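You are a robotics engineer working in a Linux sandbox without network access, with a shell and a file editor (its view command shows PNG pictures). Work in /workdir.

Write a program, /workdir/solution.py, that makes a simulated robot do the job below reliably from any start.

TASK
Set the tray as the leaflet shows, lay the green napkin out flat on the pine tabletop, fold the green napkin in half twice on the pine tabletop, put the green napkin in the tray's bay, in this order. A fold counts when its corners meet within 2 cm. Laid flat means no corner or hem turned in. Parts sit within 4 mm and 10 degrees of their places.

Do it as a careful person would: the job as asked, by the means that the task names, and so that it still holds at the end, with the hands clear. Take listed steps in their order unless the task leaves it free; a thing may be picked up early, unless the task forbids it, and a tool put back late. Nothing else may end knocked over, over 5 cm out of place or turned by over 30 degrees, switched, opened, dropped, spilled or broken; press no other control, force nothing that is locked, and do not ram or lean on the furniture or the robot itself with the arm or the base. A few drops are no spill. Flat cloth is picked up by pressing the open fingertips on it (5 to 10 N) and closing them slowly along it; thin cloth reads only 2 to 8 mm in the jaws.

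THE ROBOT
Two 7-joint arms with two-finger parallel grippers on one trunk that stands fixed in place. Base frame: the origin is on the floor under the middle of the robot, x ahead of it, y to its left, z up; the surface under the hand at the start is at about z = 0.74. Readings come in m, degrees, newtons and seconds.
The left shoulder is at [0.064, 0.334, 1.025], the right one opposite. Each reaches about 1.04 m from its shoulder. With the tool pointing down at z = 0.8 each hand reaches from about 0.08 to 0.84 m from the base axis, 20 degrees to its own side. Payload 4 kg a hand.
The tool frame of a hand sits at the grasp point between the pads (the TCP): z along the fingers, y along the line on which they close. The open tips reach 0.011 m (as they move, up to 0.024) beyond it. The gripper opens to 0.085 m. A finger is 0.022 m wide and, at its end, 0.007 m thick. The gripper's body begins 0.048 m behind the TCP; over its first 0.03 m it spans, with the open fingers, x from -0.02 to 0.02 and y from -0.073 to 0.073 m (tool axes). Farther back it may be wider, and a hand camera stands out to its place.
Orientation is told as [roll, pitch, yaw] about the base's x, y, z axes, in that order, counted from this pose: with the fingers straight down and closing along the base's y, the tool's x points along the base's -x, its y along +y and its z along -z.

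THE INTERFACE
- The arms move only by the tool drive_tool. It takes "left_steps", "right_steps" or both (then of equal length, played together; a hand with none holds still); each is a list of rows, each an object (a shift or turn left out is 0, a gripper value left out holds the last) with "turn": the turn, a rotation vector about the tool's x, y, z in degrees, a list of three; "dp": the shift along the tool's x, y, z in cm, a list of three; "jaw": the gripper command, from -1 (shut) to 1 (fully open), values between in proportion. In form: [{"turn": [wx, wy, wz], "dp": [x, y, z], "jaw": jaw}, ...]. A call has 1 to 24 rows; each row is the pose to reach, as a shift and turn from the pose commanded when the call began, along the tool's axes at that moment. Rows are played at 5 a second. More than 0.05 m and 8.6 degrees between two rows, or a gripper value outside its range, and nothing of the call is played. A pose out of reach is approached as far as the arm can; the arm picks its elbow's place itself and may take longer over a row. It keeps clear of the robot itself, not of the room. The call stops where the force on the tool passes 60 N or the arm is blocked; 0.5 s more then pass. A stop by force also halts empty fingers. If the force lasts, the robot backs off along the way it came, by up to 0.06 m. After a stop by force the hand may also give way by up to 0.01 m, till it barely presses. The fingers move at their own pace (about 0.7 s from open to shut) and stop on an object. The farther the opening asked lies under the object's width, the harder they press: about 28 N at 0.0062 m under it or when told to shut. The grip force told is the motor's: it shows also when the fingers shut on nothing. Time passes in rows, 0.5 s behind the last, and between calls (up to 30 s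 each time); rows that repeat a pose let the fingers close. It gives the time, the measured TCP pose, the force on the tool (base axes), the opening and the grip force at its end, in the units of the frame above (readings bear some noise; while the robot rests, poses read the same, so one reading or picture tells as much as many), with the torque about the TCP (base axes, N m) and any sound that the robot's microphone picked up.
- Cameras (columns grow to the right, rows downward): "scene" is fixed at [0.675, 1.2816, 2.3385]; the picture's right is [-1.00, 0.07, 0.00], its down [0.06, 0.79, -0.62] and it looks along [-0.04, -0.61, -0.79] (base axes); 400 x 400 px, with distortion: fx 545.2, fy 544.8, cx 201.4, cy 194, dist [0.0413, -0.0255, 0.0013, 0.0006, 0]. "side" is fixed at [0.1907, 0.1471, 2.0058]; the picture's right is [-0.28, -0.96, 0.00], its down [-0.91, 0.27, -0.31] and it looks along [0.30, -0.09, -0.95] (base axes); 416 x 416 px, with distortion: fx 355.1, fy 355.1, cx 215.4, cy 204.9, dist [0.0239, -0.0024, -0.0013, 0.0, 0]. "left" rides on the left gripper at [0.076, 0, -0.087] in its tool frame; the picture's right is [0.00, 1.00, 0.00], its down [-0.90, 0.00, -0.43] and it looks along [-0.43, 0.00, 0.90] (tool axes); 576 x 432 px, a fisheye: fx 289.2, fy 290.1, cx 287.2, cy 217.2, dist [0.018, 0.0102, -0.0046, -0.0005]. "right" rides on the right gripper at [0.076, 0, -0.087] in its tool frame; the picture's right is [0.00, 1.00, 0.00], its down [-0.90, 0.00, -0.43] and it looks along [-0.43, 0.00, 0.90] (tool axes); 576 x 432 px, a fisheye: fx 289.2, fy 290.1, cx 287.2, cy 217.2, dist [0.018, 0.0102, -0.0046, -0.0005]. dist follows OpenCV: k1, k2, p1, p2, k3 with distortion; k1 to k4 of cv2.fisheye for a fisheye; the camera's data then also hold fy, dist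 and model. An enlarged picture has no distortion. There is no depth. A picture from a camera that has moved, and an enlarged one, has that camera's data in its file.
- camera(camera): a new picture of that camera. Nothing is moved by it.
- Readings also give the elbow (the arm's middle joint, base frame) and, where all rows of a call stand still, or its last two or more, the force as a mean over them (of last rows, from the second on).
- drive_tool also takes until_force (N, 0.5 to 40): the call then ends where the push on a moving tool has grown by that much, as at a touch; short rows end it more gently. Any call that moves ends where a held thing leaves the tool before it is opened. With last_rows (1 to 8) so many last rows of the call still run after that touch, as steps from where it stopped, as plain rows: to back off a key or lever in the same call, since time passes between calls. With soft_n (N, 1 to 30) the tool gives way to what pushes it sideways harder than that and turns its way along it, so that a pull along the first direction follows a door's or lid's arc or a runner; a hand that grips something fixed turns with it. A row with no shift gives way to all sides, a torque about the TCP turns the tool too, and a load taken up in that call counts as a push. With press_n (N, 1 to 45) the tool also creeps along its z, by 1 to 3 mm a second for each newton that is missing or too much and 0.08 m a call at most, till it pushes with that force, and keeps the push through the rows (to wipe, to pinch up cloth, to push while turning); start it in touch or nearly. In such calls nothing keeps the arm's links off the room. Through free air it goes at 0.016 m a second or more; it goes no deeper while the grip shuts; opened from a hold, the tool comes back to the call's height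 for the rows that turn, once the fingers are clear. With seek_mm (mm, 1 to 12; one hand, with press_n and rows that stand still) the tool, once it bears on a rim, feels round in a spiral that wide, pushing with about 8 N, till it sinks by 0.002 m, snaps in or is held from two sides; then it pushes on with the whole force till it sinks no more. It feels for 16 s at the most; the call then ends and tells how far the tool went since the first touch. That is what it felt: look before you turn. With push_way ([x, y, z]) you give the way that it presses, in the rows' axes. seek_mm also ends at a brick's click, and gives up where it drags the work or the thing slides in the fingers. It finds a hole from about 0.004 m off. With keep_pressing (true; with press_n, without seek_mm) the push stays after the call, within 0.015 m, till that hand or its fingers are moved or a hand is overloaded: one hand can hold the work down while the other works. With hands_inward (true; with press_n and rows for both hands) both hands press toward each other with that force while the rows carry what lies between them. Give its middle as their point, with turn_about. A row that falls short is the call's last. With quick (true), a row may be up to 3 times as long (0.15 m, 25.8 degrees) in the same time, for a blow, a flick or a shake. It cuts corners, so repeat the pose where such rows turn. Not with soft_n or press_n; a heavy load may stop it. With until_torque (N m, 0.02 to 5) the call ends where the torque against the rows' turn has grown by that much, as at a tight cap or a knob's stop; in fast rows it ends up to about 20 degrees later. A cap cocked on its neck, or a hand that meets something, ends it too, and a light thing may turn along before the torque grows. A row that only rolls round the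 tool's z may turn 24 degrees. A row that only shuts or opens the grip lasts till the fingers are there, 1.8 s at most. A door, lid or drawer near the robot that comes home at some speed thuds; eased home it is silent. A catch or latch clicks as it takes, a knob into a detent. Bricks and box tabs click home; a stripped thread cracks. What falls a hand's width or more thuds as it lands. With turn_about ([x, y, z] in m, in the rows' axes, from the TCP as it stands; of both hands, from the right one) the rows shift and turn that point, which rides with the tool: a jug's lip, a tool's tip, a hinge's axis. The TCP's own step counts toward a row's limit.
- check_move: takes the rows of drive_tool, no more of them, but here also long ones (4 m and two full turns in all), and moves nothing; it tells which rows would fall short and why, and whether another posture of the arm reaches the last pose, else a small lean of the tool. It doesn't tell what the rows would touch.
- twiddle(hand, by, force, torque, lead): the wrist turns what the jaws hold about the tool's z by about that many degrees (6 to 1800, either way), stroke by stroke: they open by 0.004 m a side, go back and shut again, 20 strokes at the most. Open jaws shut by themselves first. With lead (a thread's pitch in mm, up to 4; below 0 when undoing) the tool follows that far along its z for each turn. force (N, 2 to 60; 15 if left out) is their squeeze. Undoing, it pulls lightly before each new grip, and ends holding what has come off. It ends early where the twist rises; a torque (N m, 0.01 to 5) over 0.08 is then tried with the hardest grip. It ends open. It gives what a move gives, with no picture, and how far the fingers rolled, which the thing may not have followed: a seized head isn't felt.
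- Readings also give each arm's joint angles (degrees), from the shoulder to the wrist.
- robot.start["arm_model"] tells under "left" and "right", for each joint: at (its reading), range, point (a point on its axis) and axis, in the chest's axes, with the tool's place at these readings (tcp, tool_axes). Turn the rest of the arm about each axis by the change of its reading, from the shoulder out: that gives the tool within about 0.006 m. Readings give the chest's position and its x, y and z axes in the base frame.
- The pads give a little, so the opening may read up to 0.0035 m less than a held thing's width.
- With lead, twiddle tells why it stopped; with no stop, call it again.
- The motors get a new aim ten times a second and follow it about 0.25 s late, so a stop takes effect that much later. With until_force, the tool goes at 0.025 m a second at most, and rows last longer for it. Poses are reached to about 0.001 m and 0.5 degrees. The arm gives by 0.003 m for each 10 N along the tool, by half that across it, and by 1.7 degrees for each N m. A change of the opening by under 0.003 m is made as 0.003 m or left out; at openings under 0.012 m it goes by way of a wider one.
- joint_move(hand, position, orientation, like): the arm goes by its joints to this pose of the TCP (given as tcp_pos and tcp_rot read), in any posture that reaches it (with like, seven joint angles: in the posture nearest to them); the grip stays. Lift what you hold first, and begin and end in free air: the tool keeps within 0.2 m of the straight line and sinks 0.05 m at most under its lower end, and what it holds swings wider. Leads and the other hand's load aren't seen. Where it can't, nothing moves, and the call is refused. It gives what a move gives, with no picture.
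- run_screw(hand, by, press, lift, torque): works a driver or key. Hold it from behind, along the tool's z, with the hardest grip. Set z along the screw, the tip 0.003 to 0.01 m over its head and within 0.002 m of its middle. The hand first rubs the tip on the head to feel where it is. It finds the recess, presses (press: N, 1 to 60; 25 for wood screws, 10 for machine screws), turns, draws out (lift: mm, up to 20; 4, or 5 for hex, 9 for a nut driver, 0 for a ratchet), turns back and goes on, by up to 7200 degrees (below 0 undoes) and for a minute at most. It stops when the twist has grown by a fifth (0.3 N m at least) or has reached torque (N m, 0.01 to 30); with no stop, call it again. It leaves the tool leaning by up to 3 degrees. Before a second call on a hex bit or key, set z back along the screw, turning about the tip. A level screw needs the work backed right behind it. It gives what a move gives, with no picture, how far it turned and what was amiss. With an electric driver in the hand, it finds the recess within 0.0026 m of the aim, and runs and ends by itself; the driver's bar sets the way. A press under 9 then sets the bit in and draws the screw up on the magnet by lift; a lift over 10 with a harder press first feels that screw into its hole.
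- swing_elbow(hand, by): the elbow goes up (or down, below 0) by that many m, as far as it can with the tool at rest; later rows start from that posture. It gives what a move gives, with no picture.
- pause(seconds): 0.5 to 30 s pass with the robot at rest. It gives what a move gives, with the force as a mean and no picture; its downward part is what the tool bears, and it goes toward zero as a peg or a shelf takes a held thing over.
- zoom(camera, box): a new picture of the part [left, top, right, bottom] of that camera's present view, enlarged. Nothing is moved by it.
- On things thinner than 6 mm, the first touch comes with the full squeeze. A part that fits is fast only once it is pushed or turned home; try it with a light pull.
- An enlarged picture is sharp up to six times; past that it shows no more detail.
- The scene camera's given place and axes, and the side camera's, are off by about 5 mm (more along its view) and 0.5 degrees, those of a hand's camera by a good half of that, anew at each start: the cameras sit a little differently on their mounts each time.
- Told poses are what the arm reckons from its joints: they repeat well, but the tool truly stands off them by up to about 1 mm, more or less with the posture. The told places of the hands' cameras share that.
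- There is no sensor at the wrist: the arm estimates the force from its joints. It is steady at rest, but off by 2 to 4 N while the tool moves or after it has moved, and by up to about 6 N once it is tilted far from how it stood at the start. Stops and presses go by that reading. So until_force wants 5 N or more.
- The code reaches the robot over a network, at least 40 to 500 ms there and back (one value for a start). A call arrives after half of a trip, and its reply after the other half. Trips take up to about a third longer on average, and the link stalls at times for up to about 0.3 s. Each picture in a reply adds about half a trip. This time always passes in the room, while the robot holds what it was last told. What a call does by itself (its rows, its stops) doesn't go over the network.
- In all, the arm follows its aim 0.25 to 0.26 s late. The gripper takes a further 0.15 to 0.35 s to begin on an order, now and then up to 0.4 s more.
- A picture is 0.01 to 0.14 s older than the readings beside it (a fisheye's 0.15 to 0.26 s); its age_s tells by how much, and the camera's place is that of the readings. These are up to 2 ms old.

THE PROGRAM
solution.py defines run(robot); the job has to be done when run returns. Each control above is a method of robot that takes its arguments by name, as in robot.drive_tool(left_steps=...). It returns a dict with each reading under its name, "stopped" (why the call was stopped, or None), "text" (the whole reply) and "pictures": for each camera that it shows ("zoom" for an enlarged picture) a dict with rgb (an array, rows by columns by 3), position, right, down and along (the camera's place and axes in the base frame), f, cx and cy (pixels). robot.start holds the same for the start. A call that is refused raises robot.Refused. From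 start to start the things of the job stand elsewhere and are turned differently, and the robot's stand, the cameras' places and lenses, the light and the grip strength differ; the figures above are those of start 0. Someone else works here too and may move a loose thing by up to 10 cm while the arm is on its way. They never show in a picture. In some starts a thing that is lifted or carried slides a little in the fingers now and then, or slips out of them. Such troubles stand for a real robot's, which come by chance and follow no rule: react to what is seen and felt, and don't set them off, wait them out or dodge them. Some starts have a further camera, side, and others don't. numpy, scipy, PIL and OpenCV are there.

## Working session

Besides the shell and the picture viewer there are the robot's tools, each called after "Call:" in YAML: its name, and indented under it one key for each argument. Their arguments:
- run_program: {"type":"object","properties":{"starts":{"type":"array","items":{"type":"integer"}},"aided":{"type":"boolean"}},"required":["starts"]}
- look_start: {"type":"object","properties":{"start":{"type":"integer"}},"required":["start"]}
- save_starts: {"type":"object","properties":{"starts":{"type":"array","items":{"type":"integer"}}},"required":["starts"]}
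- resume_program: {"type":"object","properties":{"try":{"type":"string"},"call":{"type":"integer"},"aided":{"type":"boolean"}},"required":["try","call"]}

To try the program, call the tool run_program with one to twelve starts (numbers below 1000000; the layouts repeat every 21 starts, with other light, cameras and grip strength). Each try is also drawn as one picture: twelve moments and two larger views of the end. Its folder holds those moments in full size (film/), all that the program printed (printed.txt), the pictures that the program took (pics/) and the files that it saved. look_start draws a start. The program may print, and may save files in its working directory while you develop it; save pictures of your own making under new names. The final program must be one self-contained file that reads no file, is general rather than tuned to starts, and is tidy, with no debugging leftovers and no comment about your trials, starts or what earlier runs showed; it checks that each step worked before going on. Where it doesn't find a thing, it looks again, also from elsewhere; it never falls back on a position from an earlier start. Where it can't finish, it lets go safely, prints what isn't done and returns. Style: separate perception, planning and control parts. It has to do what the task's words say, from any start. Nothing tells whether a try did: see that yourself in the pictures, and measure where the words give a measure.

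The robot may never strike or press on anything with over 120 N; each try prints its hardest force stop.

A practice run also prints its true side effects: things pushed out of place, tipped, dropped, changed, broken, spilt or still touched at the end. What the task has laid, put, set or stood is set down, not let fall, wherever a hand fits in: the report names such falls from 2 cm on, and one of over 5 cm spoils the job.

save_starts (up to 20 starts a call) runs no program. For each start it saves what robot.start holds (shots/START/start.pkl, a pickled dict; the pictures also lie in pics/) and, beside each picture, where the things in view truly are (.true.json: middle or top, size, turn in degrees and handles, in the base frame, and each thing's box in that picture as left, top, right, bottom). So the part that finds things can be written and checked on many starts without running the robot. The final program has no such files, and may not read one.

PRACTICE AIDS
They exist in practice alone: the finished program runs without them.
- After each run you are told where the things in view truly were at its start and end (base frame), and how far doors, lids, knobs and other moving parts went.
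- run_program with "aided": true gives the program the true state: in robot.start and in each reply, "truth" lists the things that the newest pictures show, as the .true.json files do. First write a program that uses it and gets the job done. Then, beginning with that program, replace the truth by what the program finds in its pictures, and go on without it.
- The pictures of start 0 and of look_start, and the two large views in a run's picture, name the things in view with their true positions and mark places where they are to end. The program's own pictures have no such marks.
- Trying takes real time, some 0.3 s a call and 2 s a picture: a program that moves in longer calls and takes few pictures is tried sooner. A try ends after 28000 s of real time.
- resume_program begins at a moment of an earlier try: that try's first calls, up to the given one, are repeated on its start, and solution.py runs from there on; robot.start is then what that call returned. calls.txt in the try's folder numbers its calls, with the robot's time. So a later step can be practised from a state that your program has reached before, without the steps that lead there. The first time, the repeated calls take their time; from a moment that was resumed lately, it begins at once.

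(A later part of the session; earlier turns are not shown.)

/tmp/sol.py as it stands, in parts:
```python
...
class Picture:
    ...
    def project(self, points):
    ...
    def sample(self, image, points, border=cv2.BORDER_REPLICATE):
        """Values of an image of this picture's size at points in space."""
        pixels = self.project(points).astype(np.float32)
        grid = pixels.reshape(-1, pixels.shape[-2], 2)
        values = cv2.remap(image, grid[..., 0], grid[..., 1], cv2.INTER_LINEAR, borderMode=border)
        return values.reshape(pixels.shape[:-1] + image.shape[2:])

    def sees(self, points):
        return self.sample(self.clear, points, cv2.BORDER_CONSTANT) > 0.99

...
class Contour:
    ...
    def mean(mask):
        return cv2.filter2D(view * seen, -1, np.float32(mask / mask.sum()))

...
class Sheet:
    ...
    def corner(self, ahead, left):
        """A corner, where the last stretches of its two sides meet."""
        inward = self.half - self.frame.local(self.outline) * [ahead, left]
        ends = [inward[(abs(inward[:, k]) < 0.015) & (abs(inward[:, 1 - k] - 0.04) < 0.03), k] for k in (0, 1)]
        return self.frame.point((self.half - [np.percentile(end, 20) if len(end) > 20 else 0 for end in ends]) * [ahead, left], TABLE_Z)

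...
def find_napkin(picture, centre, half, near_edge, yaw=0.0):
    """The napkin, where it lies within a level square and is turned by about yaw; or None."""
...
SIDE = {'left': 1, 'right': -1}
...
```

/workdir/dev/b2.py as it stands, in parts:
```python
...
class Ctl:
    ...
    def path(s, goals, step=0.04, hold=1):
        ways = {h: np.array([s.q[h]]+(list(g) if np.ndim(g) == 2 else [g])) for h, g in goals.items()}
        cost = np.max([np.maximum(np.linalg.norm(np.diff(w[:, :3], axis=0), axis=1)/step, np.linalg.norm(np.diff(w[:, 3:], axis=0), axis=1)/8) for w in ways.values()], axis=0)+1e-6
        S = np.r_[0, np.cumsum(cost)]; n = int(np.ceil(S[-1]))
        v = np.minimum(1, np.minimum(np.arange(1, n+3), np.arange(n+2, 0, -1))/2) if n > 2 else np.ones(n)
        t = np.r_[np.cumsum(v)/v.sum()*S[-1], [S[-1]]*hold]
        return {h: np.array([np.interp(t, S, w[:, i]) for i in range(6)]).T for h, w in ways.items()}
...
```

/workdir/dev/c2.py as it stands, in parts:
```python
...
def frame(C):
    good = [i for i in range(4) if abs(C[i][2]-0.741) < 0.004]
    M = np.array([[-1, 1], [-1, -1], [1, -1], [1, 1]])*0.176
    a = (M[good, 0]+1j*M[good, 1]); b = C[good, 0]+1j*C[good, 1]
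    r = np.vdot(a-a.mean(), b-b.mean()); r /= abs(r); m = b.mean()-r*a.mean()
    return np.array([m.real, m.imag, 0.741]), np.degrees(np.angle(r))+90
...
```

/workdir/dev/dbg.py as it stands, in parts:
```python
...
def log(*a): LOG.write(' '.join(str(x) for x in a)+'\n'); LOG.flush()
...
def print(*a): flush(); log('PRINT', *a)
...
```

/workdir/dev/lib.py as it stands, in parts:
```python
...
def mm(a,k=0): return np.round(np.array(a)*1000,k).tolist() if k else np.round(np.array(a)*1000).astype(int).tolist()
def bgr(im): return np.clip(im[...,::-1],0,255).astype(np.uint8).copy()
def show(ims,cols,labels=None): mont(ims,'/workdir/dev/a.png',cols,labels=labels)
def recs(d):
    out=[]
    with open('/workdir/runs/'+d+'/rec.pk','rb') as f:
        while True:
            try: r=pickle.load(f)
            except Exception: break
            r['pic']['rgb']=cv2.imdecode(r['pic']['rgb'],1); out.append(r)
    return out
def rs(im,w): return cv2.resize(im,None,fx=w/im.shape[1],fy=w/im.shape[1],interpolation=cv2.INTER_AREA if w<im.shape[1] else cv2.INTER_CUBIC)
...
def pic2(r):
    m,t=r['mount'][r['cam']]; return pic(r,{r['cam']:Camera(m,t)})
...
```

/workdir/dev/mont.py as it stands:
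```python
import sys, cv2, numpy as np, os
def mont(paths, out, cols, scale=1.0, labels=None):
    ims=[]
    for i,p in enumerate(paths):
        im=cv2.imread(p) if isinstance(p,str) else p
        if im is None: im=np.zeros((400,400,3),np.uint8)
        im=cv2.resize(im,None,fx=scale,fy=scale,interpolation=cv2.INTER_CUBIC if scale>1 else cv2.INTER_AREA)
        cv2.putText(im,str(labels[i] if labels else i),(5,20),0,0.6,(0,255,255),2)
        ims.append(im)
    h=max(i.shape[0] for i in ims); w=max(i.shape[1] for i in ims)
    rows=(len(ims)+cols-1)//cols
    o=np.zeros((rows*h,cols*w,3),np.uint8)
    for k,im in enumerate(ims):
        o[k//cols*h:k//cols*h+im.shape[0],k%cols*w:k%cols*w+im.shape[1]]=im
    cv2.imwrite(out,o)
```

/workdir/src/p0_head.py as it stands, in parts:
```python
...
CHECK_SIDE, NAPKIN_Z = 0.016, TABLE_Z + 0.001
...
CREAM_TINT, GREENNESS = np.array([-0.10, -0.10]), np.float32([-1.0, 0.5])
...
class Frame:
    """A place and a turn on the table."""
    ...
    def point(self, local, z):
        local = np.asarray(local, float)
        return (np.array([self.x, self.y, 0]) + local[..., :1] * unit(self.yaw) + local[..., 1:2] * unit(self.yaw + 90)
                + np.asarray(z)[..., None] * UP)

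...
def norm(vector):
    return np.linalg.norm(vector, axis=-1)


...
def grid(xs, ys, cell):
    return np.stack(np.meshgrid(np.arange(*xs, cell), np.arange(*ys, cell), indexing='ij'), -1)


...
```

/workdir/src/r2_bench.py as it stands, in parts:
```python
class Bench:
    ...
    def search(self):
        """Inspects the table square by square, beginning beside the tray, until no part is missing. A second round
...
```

View /workdir/dev/a.png

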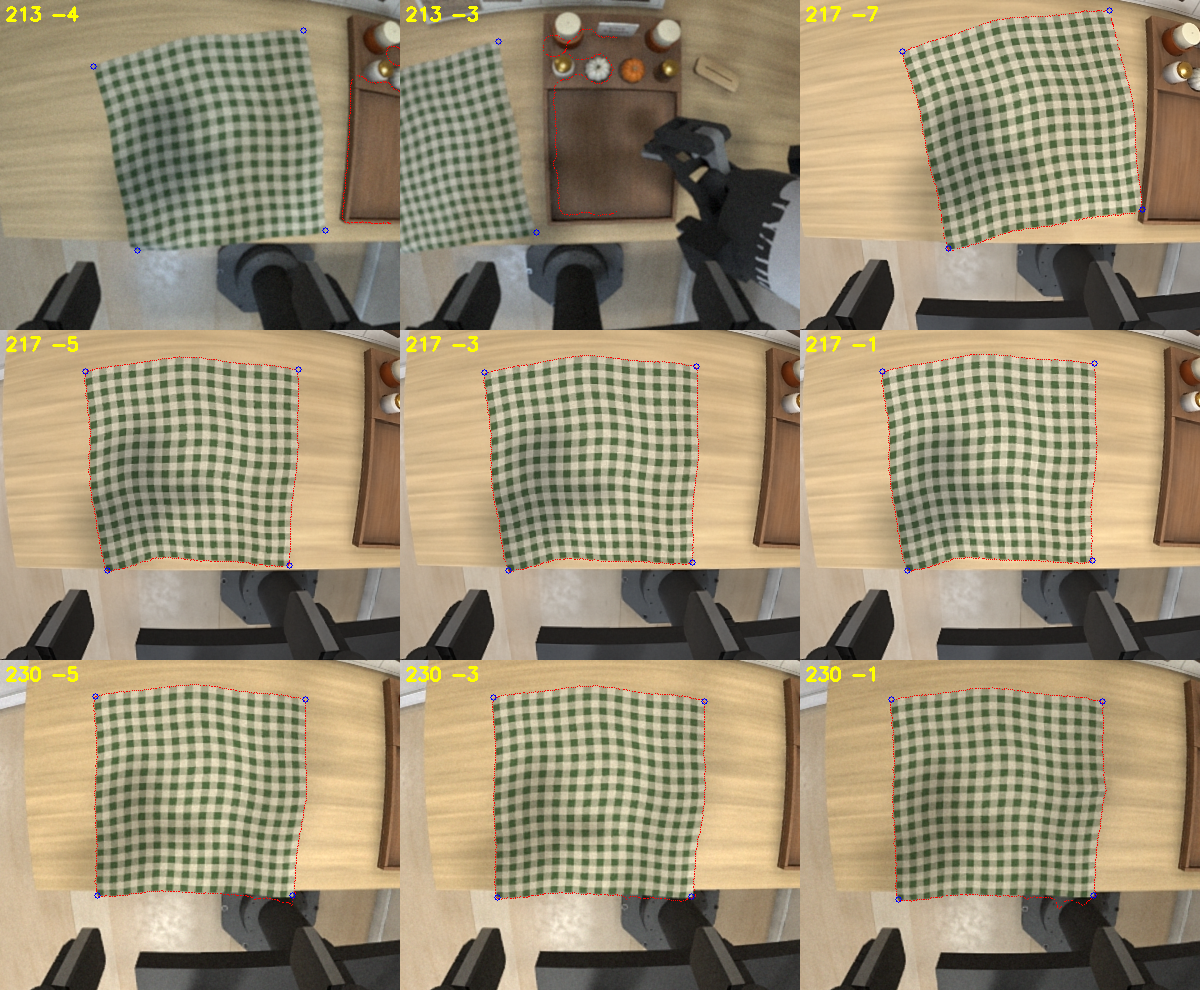

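```bash
cd /workdir/dev; cat > t24.py <<'E'
from lib import *
import re
for d in sorted(glob.glob('/workdir/runs/03[34]_*')):
    d=os.path.basename(d); R=recs(d); e=int(open('/workdir/runs/'+d+'/log.txt').readline().split('[')[1].split(',')[0])/1000-.225
    S=[r for r in R if r['tag']=='survey']
    if not S: continue
    r=S[min(2,len(S)-1)] if '213' not in d else S[0]; p=pic2(r); C=[np.array(o['own_corners']) for o in r['truth'] if 'own_corners' in o][0]; c=np.r_[C.mean(0)[:2],NAPKIN_Z]
    g=Frame(*c[:2],0).point(grid((-.1,.1),(-.1,.1),.002),NAPKIN_Z); t=p.sample(p.tint,g).reshape(-1,2); o=np.argsort(t[:,0]); n=len(o)
    q=lambda a,b: (t[o[int(a*n):int(b*n)]].mean(0)*100).round().astype(int).tolist()
    g=Frame(e-.05,.33,0).point(grid((-.03,.01),(-.2,.25),.002),NAPKIN_Z); b=ndimage.gaussian_filter(p.sample(p.tint,g),(1,1,0))[p.sees(g)]; b=b[np.argsort(b@GREENNESS)[-200:]]
    g=Frame(e+.2,c[1]+.24,0).point(grid((-.1,.1),(0,.03),.002),NAPKIN_Z); tb=np.median(p.sample(p.tint,g).reshape(-1,2),0)
    print(d[1:3],d[9:],'tt',(r['mount']['left'][1]*100).round(),(r['mount']['right'][1]*100).round(),'table',(tb*100).round(),'dark',q(0,.15),'mid',q(.4,.6),'cream',q(.85,1),'bg',(b.mean(0)*100).round())
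E
python t24.py; python - <<'E'
import glob,re,numpy as np
for f in sorted(glob.glob('/workdir/runs/03[34]*/log.txt')):
    s=open(f).read(); a=re.search(r'ERR2 (\d+) (\[\[.*?\]\])',s); b=re.search(r'END (\d+) (\[\[.*?\]\])',s); c=re.search(r'ERR1 (\[.*?\]) (\[.*?\])',s)
    if b:
        E=np.array(eval(b[2])); E=np.c_[E[:,1],-E[:,0]]
        print(f[14:26],c[1],c[2],'| f2',a[1],a[2].replace(' ',''),'| end',b[1],str(E.tolist()).replace(' ',''))
E
```

```text
33 214 tt [19. 33.] [18. 31.] table [-0. -0.] dark [-31, 11] mid [-14, -9] cream [-10, -14] bg [-19. -32.]
33 216 tt [19. 30.] [16. 30.] table [1. 1.] dark [-32, 15] mid [-13, -8] cream [-9, -13] bg [-13. -27.]
33 222 tt [19. 22.] [15. 27.] table [ -5. -14.] dark [-30, 10] mid [-13, -9] cream [-10, -13] bg [-18. -29.]
33 224 tt [19. 28.] [22. 30.] table [ 2. -1.] dark [-28, 8] mid [-12, -11] cream [-8, -15] bg [-15. -29.]
33 226 tt [22. 32.] [20. 33.] table [-1.  2.] dark [-31, 13] mid [-15, -8] cream [-11, -13] bg [-15. -28.]
34 213 tt [25. 26.] [14. 27.] table [-17.  -4.] dark [-49, 5] mid [-32, -13] cream [-26, -15] bg [-36. -30.]
34 214 tt [19. 33.] [17. 32.] table [-0. -0.] dark [-31, 11] mid [-14, -9] cream [-10, -14] bg [-19. -32.]
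34 215 tt [16. 26.] [16. 27.] table [ 2. -1.] dark [-30, 10] mid [-13, -10] cream [-9, -14] bg [-17. -32.]
34 217 tt [15. 24.] [19. 29.] table [-2.  1.] dark [-35, 15] mid [-16, -7] cream [-12, -11] bg [-20. -28.]
34 218 tt [18. 31.] [22. 33.] table [  0. -10.] dark [-30, 9] mid [-12, -11] cream [-9, -17] bg [ -9. -21.]
34 223 tt [16. 29.] [16. 31.] table [ 0. -1.] dark [-32, 13] mid [-14, -9] cream [-10, -12] bg [-15.  -8.]
34 226 tt [22. 32.] [20. 33.] table [-1.  2.] dark [-32, 14] mid [-15, -8] cream [-11, -13] bg [-17. -31.]
34 227 tt [21. 32.] [19. 30.] table [-0. -0.] dark [-32, 12] mid [-15, -10] cream [-11, -15] bg [ -6. -19.]
34 228 tt [13. 33.] [16. 31.] table [ 3. -1.] dark [-30, 14] mid [-12, -9] cream [-8, -13] bg [-13. -23.]
34 229 tt [19. 28.] [20. 28.] table [0. 1.] dark [-33, 12] mid [-14, -9] cream [-10, -14] bg [-17. -29.]
34 230 tt [16. 28.] [15. 32.] table [-1.  1.] dark [-34, 13] mid [-15, -8] cream [-11, -13] bg [-16. -23.]
033_start216 [-3, 3, 0] [9, -5, -2] | f2 13 [[3,6],[-4,-6],[4,1],[-2,-1]] | end 11 [[3,4],[-3,-6],[3,4],[-3,-2]]
033_start222 [-3, 4, 0] [12, 0, -2] | f2 17 [[2,7],[-2,-9],[-1,2],[1,2]] | end 17 [[1,4],[3,-12],[-2,4],[0,4]]
033_start224 [-3, 6, 0] [11, -2, -1] | f2 9 [[0,4],[-3,-4],[3,3],[0,-4]] | end 12 [[0,2],[-1,-5],[3,7],[-2,-4]]
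034_start214 [2, -1, 0] [-3, -9, -2] | f2 17 [[0,-2],[-2,4],[9,-1],[-8,-2]] | end 22 [[3,-6],[0,6],[9,4],[-12,-4]]
034_start215 [-6, 5, 0] [6, -3, -1] | f2 12 [[-1,5],[-2,-2],[2,3],[-1,-7]] | end 16 [[-1,0],[0,-2],[1,8],[0,-8]]
034_start218 [-5, -2, 0] [2, -5, -2] | f2 14 [[6,5],[-4,-2],[2,1],[-5,-4]] | end 13 [[7,2],[-5,1],[3,2],[-5,-4]]
034_start223 [-3, -1, -1] [-1, -7, -2] | f2 10 [[1,4],[-2,1],[5,-1],[-4,-4]] | end 12 [[2,0],[-1,2],[5,2],[-5,-4]]
034_start226 [1, 0, -1] [4, -5, -1] | f2 9 [[0,3],[-3,-2],[5,0],[-3,0]] | end 11 [[0,0],[-1,-2],[5,2],[-5,-1]]
034_start227 [1, -5, 0] [1, -15, -4] | f2 18 [[5,3],[-7,-2],[9,-2],[-8,1]] | end 22 [[5,-1],[-5,1],[10,3],[-11,-2]]
034_start228 [-1, -2, -1] [-1, -9, -3] | f2 12 [[3,3],[-3,1],[6,-1],[-5,-4]] | end 14 [[4,1],[-3,1],[5,3],[-5,-6]]
034_start229 [-4, -7, -1] [2, -10, -2] | f2 13 [[5,5],[-5,-4],[5,-1],[-6,-1]] | end 16 [[6,4],[-3,-3],[4,2],[-8,-4]]
```

```bash
cd /workdir/dev; grep -h -E 'NOCORNER' ../runs/034_start226/log.txt | sed 's/, /,/g' | cut -c1-700 | tail -n 1; grep -o -E 'T \[[^]]*\] [-0-9.]*' ../runs/034_start217/log.txt | tr -d ' ' | tr '\n' ' '; cat > t25.py <<'E'
from lib import *
ims=[];lab=[]
for d in sys.argv[1:]:
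    R=recs(d); e=int(open('/workdir/runs/'+d+'/log.txt').readline().split('[')[1].split(',')[0])/1000-.225
    for k,r in enumerate(R):
        if r['tag']!='hem': continue
        p=pic2(r); im=bgr(p.rgb); C=[np.array(o['own_corners']) for o in r['truth'] if 'own_corners' in o][0]
        c=min(C,key=lambda c:norm(c-r['st'][r['cam']+'_tcp_pos'])); s=find_napkin(p,np.r_[c[:2],NAPKIN_Z],.09,e)
        if s:
            print(d,k,r['cam'],s.frame.yaw,mm(s.corner(-1,SIDE[r['cam']])-c))
            for u in p.project(np.c_[s.outline,np.full(len(s.outline),NAPKIN_Z)]): cv2.circle(im,tuple(np.round(u).astype(int).tolist()),0,(0,0,255))
        for u in p.project(C): cv2.circle(im,tuple(np.round(u).astype(int).tolist()),3,(255,0,0))
        if r['cam']=='right': ims.append(rs(im,440)); lab.append(f'{d[9:]} {k}')
show(ims,3,lab)
E
python t25.py 034_start226
```

```text
| S [171,350] -1.2 [348,349] rag 12 ov [10,14] cnr -12 [-1,5] NOCORNER hem [40.4,40.4] MISS lay_flat k65 | S [171,350] -1.5 [348,349] rag 15 ov [10,13] | S [205,352] 0.0 [347,349] rag 12 ov [-21,-28] t637 n314
T[-1.3,-0.9]0.3 T[0.7,-0.1]-0.1 T[-0.6,2.4]0.4 T[0.6,-3.3]-0.1 T[-0.0,0.5]0.0 T[-0.1,-0.1]-0.5 T[0.2,0.4]0.0 T[1.9,0.0]-0.0 T[-1.7,-0.2]-0.1 T[-1.1,0.4]0.4 T[0.7,0.1]-0.1 T[0.3,-0.0]0.2 T[0.5,-0.3]0.0 T[0.3,-0.8]-0.3 T[-0.0,0.6]-0.1 T[0.4,0.3]0.1 T[-0.6,-0.2]0.1 T[-0.0,-0.2]0.1 T[-0.0,0.2]-0.1 034_start226 58 left -5.0 [0, 5, 1]
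034_start226 59 right 2.25 [-25, -1, -1]
034_start226 63 left -4.25 [-1, 4, 1]
034_start226 64 right 1.0 [-27, 0, 0]
034_start226 69 left -5.0 [0, 5, 2]
034_start226 70 right -0.5 [-3, 1, 0]
034_start226 76 left 3.25 [-6, 4, 0]
034_start226 83 left 3.25 [-4, 8, -1]
```

View /workdir/dev/a.png

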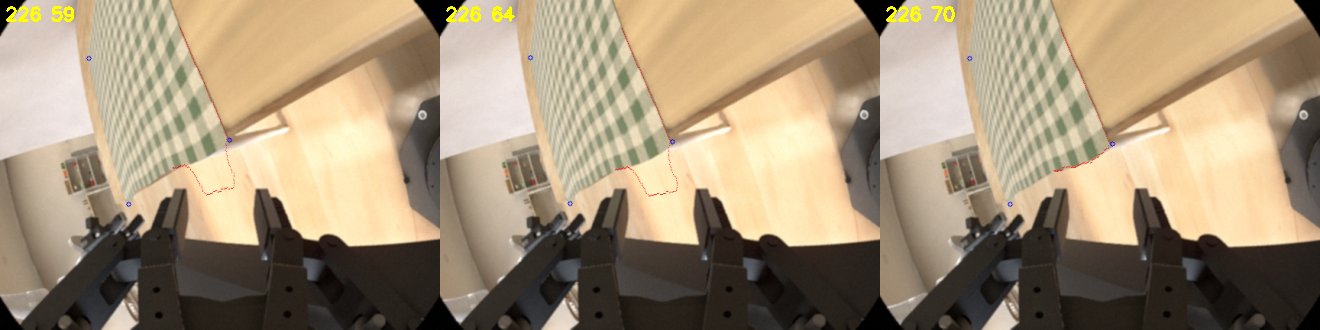

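```bash
cd /workdir; ls; wc -l src/*; cat src/p0_head.py src/p1_camera.py
```

```text
dev
pics
runs
shots
solution.py
src
start0
  182 src/p0_head.py
  169 src/p1_camera.py
   61 src/p2_tray.py
  147 src/p3_parts.py
   78 src/p4_napkin.py
  113 src/q1_poses.py
  187 src/q2_grasps.py
  108 src/q3_folds.py
  114 src/r1_arms.py
  127 src/r2_bench.py
  190 src/r3_tray.py
  214 src/r4_napkin.py
   28 src/r9_run.py
 1718 total
"""Sets the guest tray as its leaflet shows, folds the napkin twice and lays it in the tray's bay.

Lengths are in metres and angles in degrees, in the robot's base frame.
"""
from collections import Counter
from contextlib import suppress
from dataclasses import dataclass, replace
from itertools import product

import cv2
import numpy as np
from scipy import ndimage, optimize
from scipy.spatial.transform import Rotation as Rot

# ======================================================================================================
# The robot and the things of the job
# ======================================================================================================

HANDS = ('left', 'right')
SHOULDER = {'left': np.array([0.064, 0.334, 1.025]), 'right': np.array([0.064, -0.334, 1.025])}
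UPPER_ARM, FOREARM, HAND_LENGTH, ELBOW_ROOM = 0.4208, 0.3143, 0.3095, 0.075
FULL_GAP = 0.085
CARRY_RISE, HEADROOM = 0.07, 0.024
CAMERA_SEAT = np.array([0.076, 0.0, -0.087])
CAMERA_AXES = np.array([[0, 1, 0], [-0.9026, 0, -0.4304], [-0.4304, 0, 0.9026]]).T
UP = np.array([0.0, 0.0, 1.0])

TABLE_Z, WALL_GAP = 0.740, 0.04
TRAY_TOP, SEAT_Z = TABLE_Z + 0.026, TABLE_Z + 0.016
TRAY_HALF = np.array([0.180, 0.115])
BAY_CENTRE, BAY_HALF, BAY_Z = np.array([-0.0625, 0.0]), np.array([0.1113, 0.108]), TABLE_Z + 0.008
WELLS = [(0.138, 0.074, 0.0245), (0.138, -0.074, 0.0245), (0.0795, 0.027, 0.0215), (0.0795, -0.027, 0.0215),
         (0.0795, 0.081, 0.0175), (0.0795, -0.081, 0.0175)]
SLOT, SLOT_HALF = (0.142, 0.0), (0.0015, 0.030)
CARD_BLOCK_HALF, CARD_BLOCK_TOP, CARD_FOOT = (0.0175, 0.045), TABLE_Z + 0.016, TABLE_Z + 0.006
LEAFLET_HALF, LEAFLET_HEIGHT = np.array([0.097, 0.210]), 0.265
CHECK_SIDE, NAPKIN_Z = 0.016, TABLE_Z + 0.001
OPEN, HALVED, QUARTERED = np.array([0.350, 0.350]), np.array([0.350, 0.175]), np.array([0.175, 0.175])
PINE_TINT, WALNUT_TINT, PAPER_TINT = np.array([0.18, 0.31]), np.array([0.12, -0.05]), np.array([-0.12, -0.20])
CREAM_TINT, GREENNESS = np.array([-0.10, -0.10]), np.float32([-1.0, 0.5])


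@dataclass(frozen=True)
class Kind:
    """A kind of part. grip is the height at which the pads take it; profile gives the radii and heights of what
    shows the tint; grooves are the bearings of a pumpkin's grooves as it stands in the leaflet."""
    name: str
    radius: float
    height: float
    grip: float
    tint: tuple
    profile: tuple = ()
    grooves: tuple = ()


PUMPKIN_PROFILE = ((0.009, 0.0), (0.015, 0.005), (0.0185, 0.011), (0.0193, 0.018), (0.0186, 0.024), (0.016, 0.030), (0.010, 0.034))
CAP_PROFILE = ((0.0135, 0.047), (0.0135, 0.052), (0.011, 0.056), (0.006, 0.058))
CUP = Kind('copper cup', 0.023, 0.040, 0.029, (0.30, 0.15), ((0.0231, 0.0), (0.0232, 0.041)))
CANDLE = Kind('votive candle', 0.018, 0.063, 0.056, (-0.07, -0.06), ((0.018, 0.0), (0.018, 0.063)))
CARD = Kind('thanks card', 0.029, 0.060, 0.050, (-0.08, -0.10))
WHITE_PUMPKIN = Kind('mini white pumpkin', 0.0195, 0.033, 0.024, (-0.08, -0.09), PUMPKIN_PROFILE,
                     (25, 54, 90, 120, 166, 201, 239, 266, 305, 340))
ORANGE_PUMPKIN = Kind('mini orange pumpkin', 0.0195, 0.034, 0.024, (0.35, 0.35), PUMPKIN_PROFILE,
                      (18, 58, 90, 124, 155, 202, 238, 273, 301, 340))
SALT = Kind('salt shaker', 0.016, 0.058, 0.038, (0.03, 0.35), CAP_PROFILE)
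PEPPER = Kind('pepper shaker', 0.016, 0.058, 0.038, (0.03, 0.35), CAP_PROFILE)


@dataclass(frozen=True, eq=False)
class Part:
    """A part with the middle of its foot at a point; unturned axes are as the leaflet shows it."""
    kind: Kind
    foot: np.ndarray
    axes: np.ndarray
    support: float = 1.0

    @property
    def yaw(self):
        return bearing(self.axes[:, 0])

    def points(self, local):
        return self.foot + local @ self.axes.T


@dataclass(frozen=True)
class Frame:
    """A place and a turn on the table."""
    x: float
    y: float
    yaw: float

    def point(self, local, z):
        local = np.asarray(local, float)
        return (np.array([self.x, self.y, 0]) + local[..., :1] * unit(self.yaw) + local[..., 1:2] * unit(self.yaw + 90)
                + np.asarray(z)[..., None] * UP)

    def local(self, points):
        offset = np.asarray(points)[..., :2] - [self.x, self.y]
        return np.stack([offset @ unit(self.yaw)[:2], offset @ unit(self.yaw + 90)[:2]], -1)


@dataclass(frozen=True)
class Place:
    """Where in the tray a part belongs, with the heights of the floor and of the rim of its seat."""
    kind: Kind
    spot: tuple
    floor: float = SEAT_Z
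    rim: float = TRAY_TOP

    def part(self, tray, yaw=0.0):
        return Part(self.kind, tray.point(self.spot[:2], self.floor), yaw_axes(tray.yaw + yaw))


LEAFLET_STEPS = (Place(CUP, WELLS[0]), Place(CUP, WELLS[1]),
                 *(Place(CANDLE, well, SEAT_Z + 0.004, SEAT_Z + CUP.height) for well in WELLS[:2]), Place(CARD, SLOT),
                 Place(WHITE_PUMPKIN, WELLS[2]), Place(ORANGE_PUMPKIN, WELLS[3]), Place(SALT, WELLS[4]), Place(PEPPER, WELLS[5]))


class Trouble(Exception):
    """A step did not work."""


def unit(angle):
    angle = np.radians(angle)
    return np.stack([np.cos(angle), np.sin(angle), 0 * angle], -1)


def bearing(vector):
    return np.degrees(np.arctan2(vector[..., 1], vector[..., 0]))


def wrap(angle, period=360):
    return (angle + period / 2) % period - period / 2


def norm(vector):
    return np.linalg.norm(vector, axis=-1)


def direction(vector):
    return vector / norm(vector)[..., None]


def yaw_axes(yaw):
    return Rot.from_euler('z', yaw, degrees=True).as_matrix()


def argmax(array):
    return np.unravel_index(np.argmax(array), array.shape)


def grid(xs, ys, cell):
    return np.stack(np.meshgrid(np.arange(*xs, cell), np.arange(*ys, cell), indexing='ij'), -1)


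def ring(radius, z, count=48):
    return unit(np.linspace(0, 360, count, endpoint=False)) * radius + z * UP


def box(half, levels):
    return np.array([(x * half[0], y * half[1], z) for z in levels for x, y in ((1, 1), (-1, 1), (-1, -1), (1, -1))])


def square(centre, half, height=0.0):
    return centre + box((half, half), [0, height])


def tip_length(gap):
    """How far the fingertips reach beyond the TCP at an opening."""
    return np.interp(gap, [0, 0.02, 0.035, 0.05, 0.07, FULL_GAP], [0.0245, 0.024, 0.0228, 0.0207, 0.016, 0.011])


def hand_pieces(gap):
    """Convex pieces that make up the fingers and the palm at an opening, as points in the hand's own axes."""
    def section(back, side):
        thick = np.interp(back, [0, 0.015, 0.0375, 0.051, 0.085], [0.007, 0.009, 0.016, 0.032, 0.067 - gap / 2])
        wide = np.interp(back, [0.025, 0.035, 0.055], [0.011, 0.014, 0.020])
        inner = np.interp(back, [0.045, 0.07], [gap / 2, 0.005])
        return [(x, side * y, tip_length(gap) - back) for x in (-wide, 0, wide) for y in np.linspace(inner, gap / 2 + thick, 3)]

    fingers = [np.array(section(back, side) + section(back + 0.0085, side)) for back in np.r_[0:0.08:0.0085] for side in (-1, 1)]
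    return fingers + [ring(0.038, -0.075, 12), np.vstack([box((0.02, y), [-0.048, -0.075]) for y in (0.01, 0.03)])]


# ======================================================================================================
# Perception
# ======================================================================================================
# Things are told from the table by their tint, the logarithms of red over green and of green over blue,
# which neither the wood's grain nor shadows change much. Tints are counted from the table's own.

@dataclass
class Camera:
    """What has been learnt of a hand camera: its seat's error (shift, turn) and the table's tint in it."""
    mount: np.ndarray
    table_tint: np.ndarray = None


class Picture:
    """One picture of a hand camera, placed by the hand's own reading."""

    def __init__(self, data, camera, tcp, gap):
        self.camera = camera
        self.height, self.width = data['rgb'].shape[:2]
        self.focal = np.array([data['f'], data.get('fy', data['f'])])
        self.centre = np.array([data['cx'], data['cy']])
        self.lens = np.array(data['dist']) if data.get('model') == 'fisheye' else None
        self.told_axes = Rot.from_matrix(np.c_[data['right'], data['down'], data['along']])
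        self.told_position = tcp + self.told_axes.apply(CAMERA_SEAT @ CAMERA_AXES)
        self.clear = self._clear_of_hand(gap)
        logs = np.log(cv2.GaussianBlur(np.asarray(data['rgb'], np.float32), (0, 0), 0.8) + 6)
        red = logs[..., 0]
        self.glare = np.clip((red - max(red.max() - 0.12, np.median(red) + 0.12)) / 0.08, 0, 1)
        self.shade = logs.mean(-1)
        self.tint = logs[..., :2] - logs[..., 1:]
        if camera.table_tint is None:
            camera.table_tint = self._table_tint()
        self.tint -= camera.table_tint

    @property
    def position(self):
        return self.told_position + self.told_axes.apply(self.camera.mount[:3])

    @property
    def axes(self):
        return (self.told_axes * Rot.from_rotvec(self.camera.mount[3:])).as_matrix()

    def project(self, points):
        local = (np.asarray(points, float) - self.position) @ self.axes
        flat, depth = local[..., :2], local[..., 2:]
        if self.lens is None:
            return np.clip(flat / np.maximum(depth, 1e-4), -9, 9) * self.focal + self.centre
        radius = norm(flat)[..., None] + 1e-12
        angle = np.minimum(np.arctan2(radius, depth), 1.5)
        return flat / radius * angle * np.polyval(np.r_[self.lens[3::-1], 1], angle ** 2) * self.focal + self.centre

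    def sample(self, image, points, border=cv2.BORDER_REPLICATE):
        """Values of an image of this picture's size at points in space."""
        pixels = self.project(points).astype(np.float32)
        grid = pixels.reshape(-1, pixels.shape[-2], 2)
        values = cv2.remap(image, grid[..., 0], grid[..., 1], cv2.INTER_LINEAR, borderMode=border)
        return values.reshape(pixels.shape[:-1] + image.shape[2:])

    def sees(self, points):
        return self.sample(self.clear, points, cv2.BORDER_CONSTANT) > 0.99

    def tinged(self, tint):
        """How far each pixel lies from the table's tint (0) toward another (1)."""
        return self.tint @ np.float32(tint / np.dot(tint, tint))

    def likeness(self, tint):
        """From 0 to 1, how much each pixel looks like a tint."""
        return np.clip(self.tinged(tint) - abs(self.tinged([-tint[1], tint[0]])), 0, 1)

    def _clear_of_hand(self, gap):
        clear = np.ones((self.height, self.width), np.float32)
        if self.lens is not None:
            rows, columns = np.indices(clear.shape)
            clear[np.hypot(columns - self.centre[0], rows - self.centre[1]) > 1.07 * self.focal[0]] = 0
        for piece in hand_pieces(gap):
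            pixels = self.project(self.told_position + self.told_axes.apply((piece - CAMERA_SEAT) @ CAMERA_AXES))
            cv2.fillConvexPoly(clear, cv2.convexHull(pixels.astype(np.int32)), 0)
        return clear

    def _table_tint(self):
        below = Frame(*self.position[:2], 0).point(grid((-0.25, 0.25), (-0.35, 0.35), 0.004), TABLE_Z)
        tints = self.sample(self.tint, below)[self.sees(below)]
        tint = PINE_TINT
        for spread in (0.09, 0.06, 0.04, 0.03):
            tint = np.median(np.vstack([tints[norm(tints - tint) < spread], tint]), axis=0)
        return tint


@dataclass(frozen=True, eq=False)
class Contour:
    """Points on an edge, with the way across it in which an image falls by about 1."""
    picture: Picture
    image: np.ndarray
    points: np.ndarray
    across: np.ndarray

    def trace(self, reach):
        """How far across the edge truly lies at each point, how much the image falls there, and whether it is in view."""
        pixel = np.median(norm(self.points - self.picture.position)) / self.picture.focal[0]
        blur = max(reach / 7, pixel)
        steps = np.linspace(-1, 1, 49) * (reach + 2 * blur)
        along = np.cross(self.across, direction(self.points - self.picture.position))
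        lines = self.points[:, None] + self.across[:, None] * steps[:, None]
        profile = sum(self.picture.sample(self.image, lines + side * blur * along[:, None]) for side in (-1.5, 0, 1.5)) / 3
        sigma = blur / (steps[1] - steps[0])
        fall = -3 * sigma * ndimage.gaussian_filter1d(profile, sigma, order=1, mode='nearest')
        peaks = (fall[:, 1:-1] >= fall[:, :-2]) & (fall[:, 1:-1] > fall[:, 2:])
        best = 1 + np.argmax(peaks * fall[:, 1:-1] * np.exp(-(steps[1:-1] / reach) ** 2), axis=1)
        before, peak, after = (fall[np.arange(len(best)), best + k] for k in (-1, 0, 1))
        fine = np.clip((after - before) / np.maximum(2 * (2 * peak - before - after), 1e-9), -1, 1)
        offset = steps[best] + fine * (steps[1] - steps[0])
        seen = self.picture.sees(self.points[:, None] + self.across[:, None] * np.r_[-3, 3][:, None] * pixel).all(1)
        return offset, np.where(abs(offset) < reach, peak, 0), seen


def contour_round(picture, image, corners, spacing, falls_outward=True):
    """The contour along a convex polygon in space."""
    sides = np.roll(corners, -1, axis=0) - corners
    normals = np.cross(sides, direction(corners + sides / 2 - picture.position))
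    ends = np.cumsum(norm(normals))
    stations = np.arange(spacing / 2, ends[-1], spacing)
    side = np.searchsorted(ends, stations)
    points = corners[side] + sides[side] * (1 - (ends[side] - stations) / norm(normals[side]))[:, None]
    across = direction(normals[side])
    outward = np.sum(across * (points - corners.mean(0))) > 0
    return Contour(picture, image, points, across if outward == falls_outward else -across)


def silhouette(picture, image, points, spacing):
    """The contour round a convex body."""
    local = (points - picture.position) @ picture.axes
    hull = cv2.convexHull(np.float32(local[:, :2] / np.maximum(local[:, 2:], 0.01)), returnPoints=False)
    return contour_round(picture, image, points[hull[:, 0]], spacing)


def fit_body(contours_of, origin, axes, freedom, reaches, camera=None, tolerance=0.0008):
    """Shifts and turns a body until its contours lie on the edges in the pictures.

    freedom tells how far it may be off along and about its own axes. With a camera, that camera's seat is
    corrected too. Returns the body's place and the share of its contours that found an edge.
    """
    freedom = np.r_[freedom[:3], np.radians(freedom[3:]), [0.0015] * 3, [0.002] * 3] * np.repeat([1, camera is not None], 6)
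    free = freedom > 0
    drift = np.r_[np.zeros(6), camera.mount if camera else np.zeros(6)]
    support = 0.0
    for reach in reaches:
        rows, traces = [], []
        for contour in contours_of(origin, axes):
            picture, points, across = contour.picture, contour.points, contour.across
            traces.append(contour.trace(reach))
            rows.append(np.c_[across @ axes, np.cross(points - origin, across) @ axes, -across @ picture.axes,
                              np.cross(across, points - picture.position) @ picture.axes])
        offsets, falls, seen = (np.concatenate(column) for column in zip(*traces))
        if seen.sum() < 12:
            return origin, axes, 0.0
        slopes, offsets, falls = np.vstack(rows)[seen][:, free], offsets[seen], falls[seen]
        step = np.zeros(12)
        for scale in np.geomspace(reach, max(reach / 5, 0.0003), 6):
            weights = np.clip(falls * 2, 0, 1) / (1 + ((offsets - slopes @ step[free]) / scale) ** 2) ** 2 / 0.001 ** 2
            step[free] = np.linalg.solve(slopes.T * weights @ slopes + np.diag(freedom[free] ** -2),
                                         slopes.T * weights @ offsets - drift[free] / freedom[free] ** 2)
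        drift += step
        origin, axes = origin + axes @ step[:3], axes @ Rot.from_rotvec(step[3:6]).as_matrix()
        if camera:
            camera.mount = drift[6:].copy()
        support = np.mean((falls > 0.25) & (abs(offsets - slopes @ step[free]) < tolerance))
    return origin, axes, support
```

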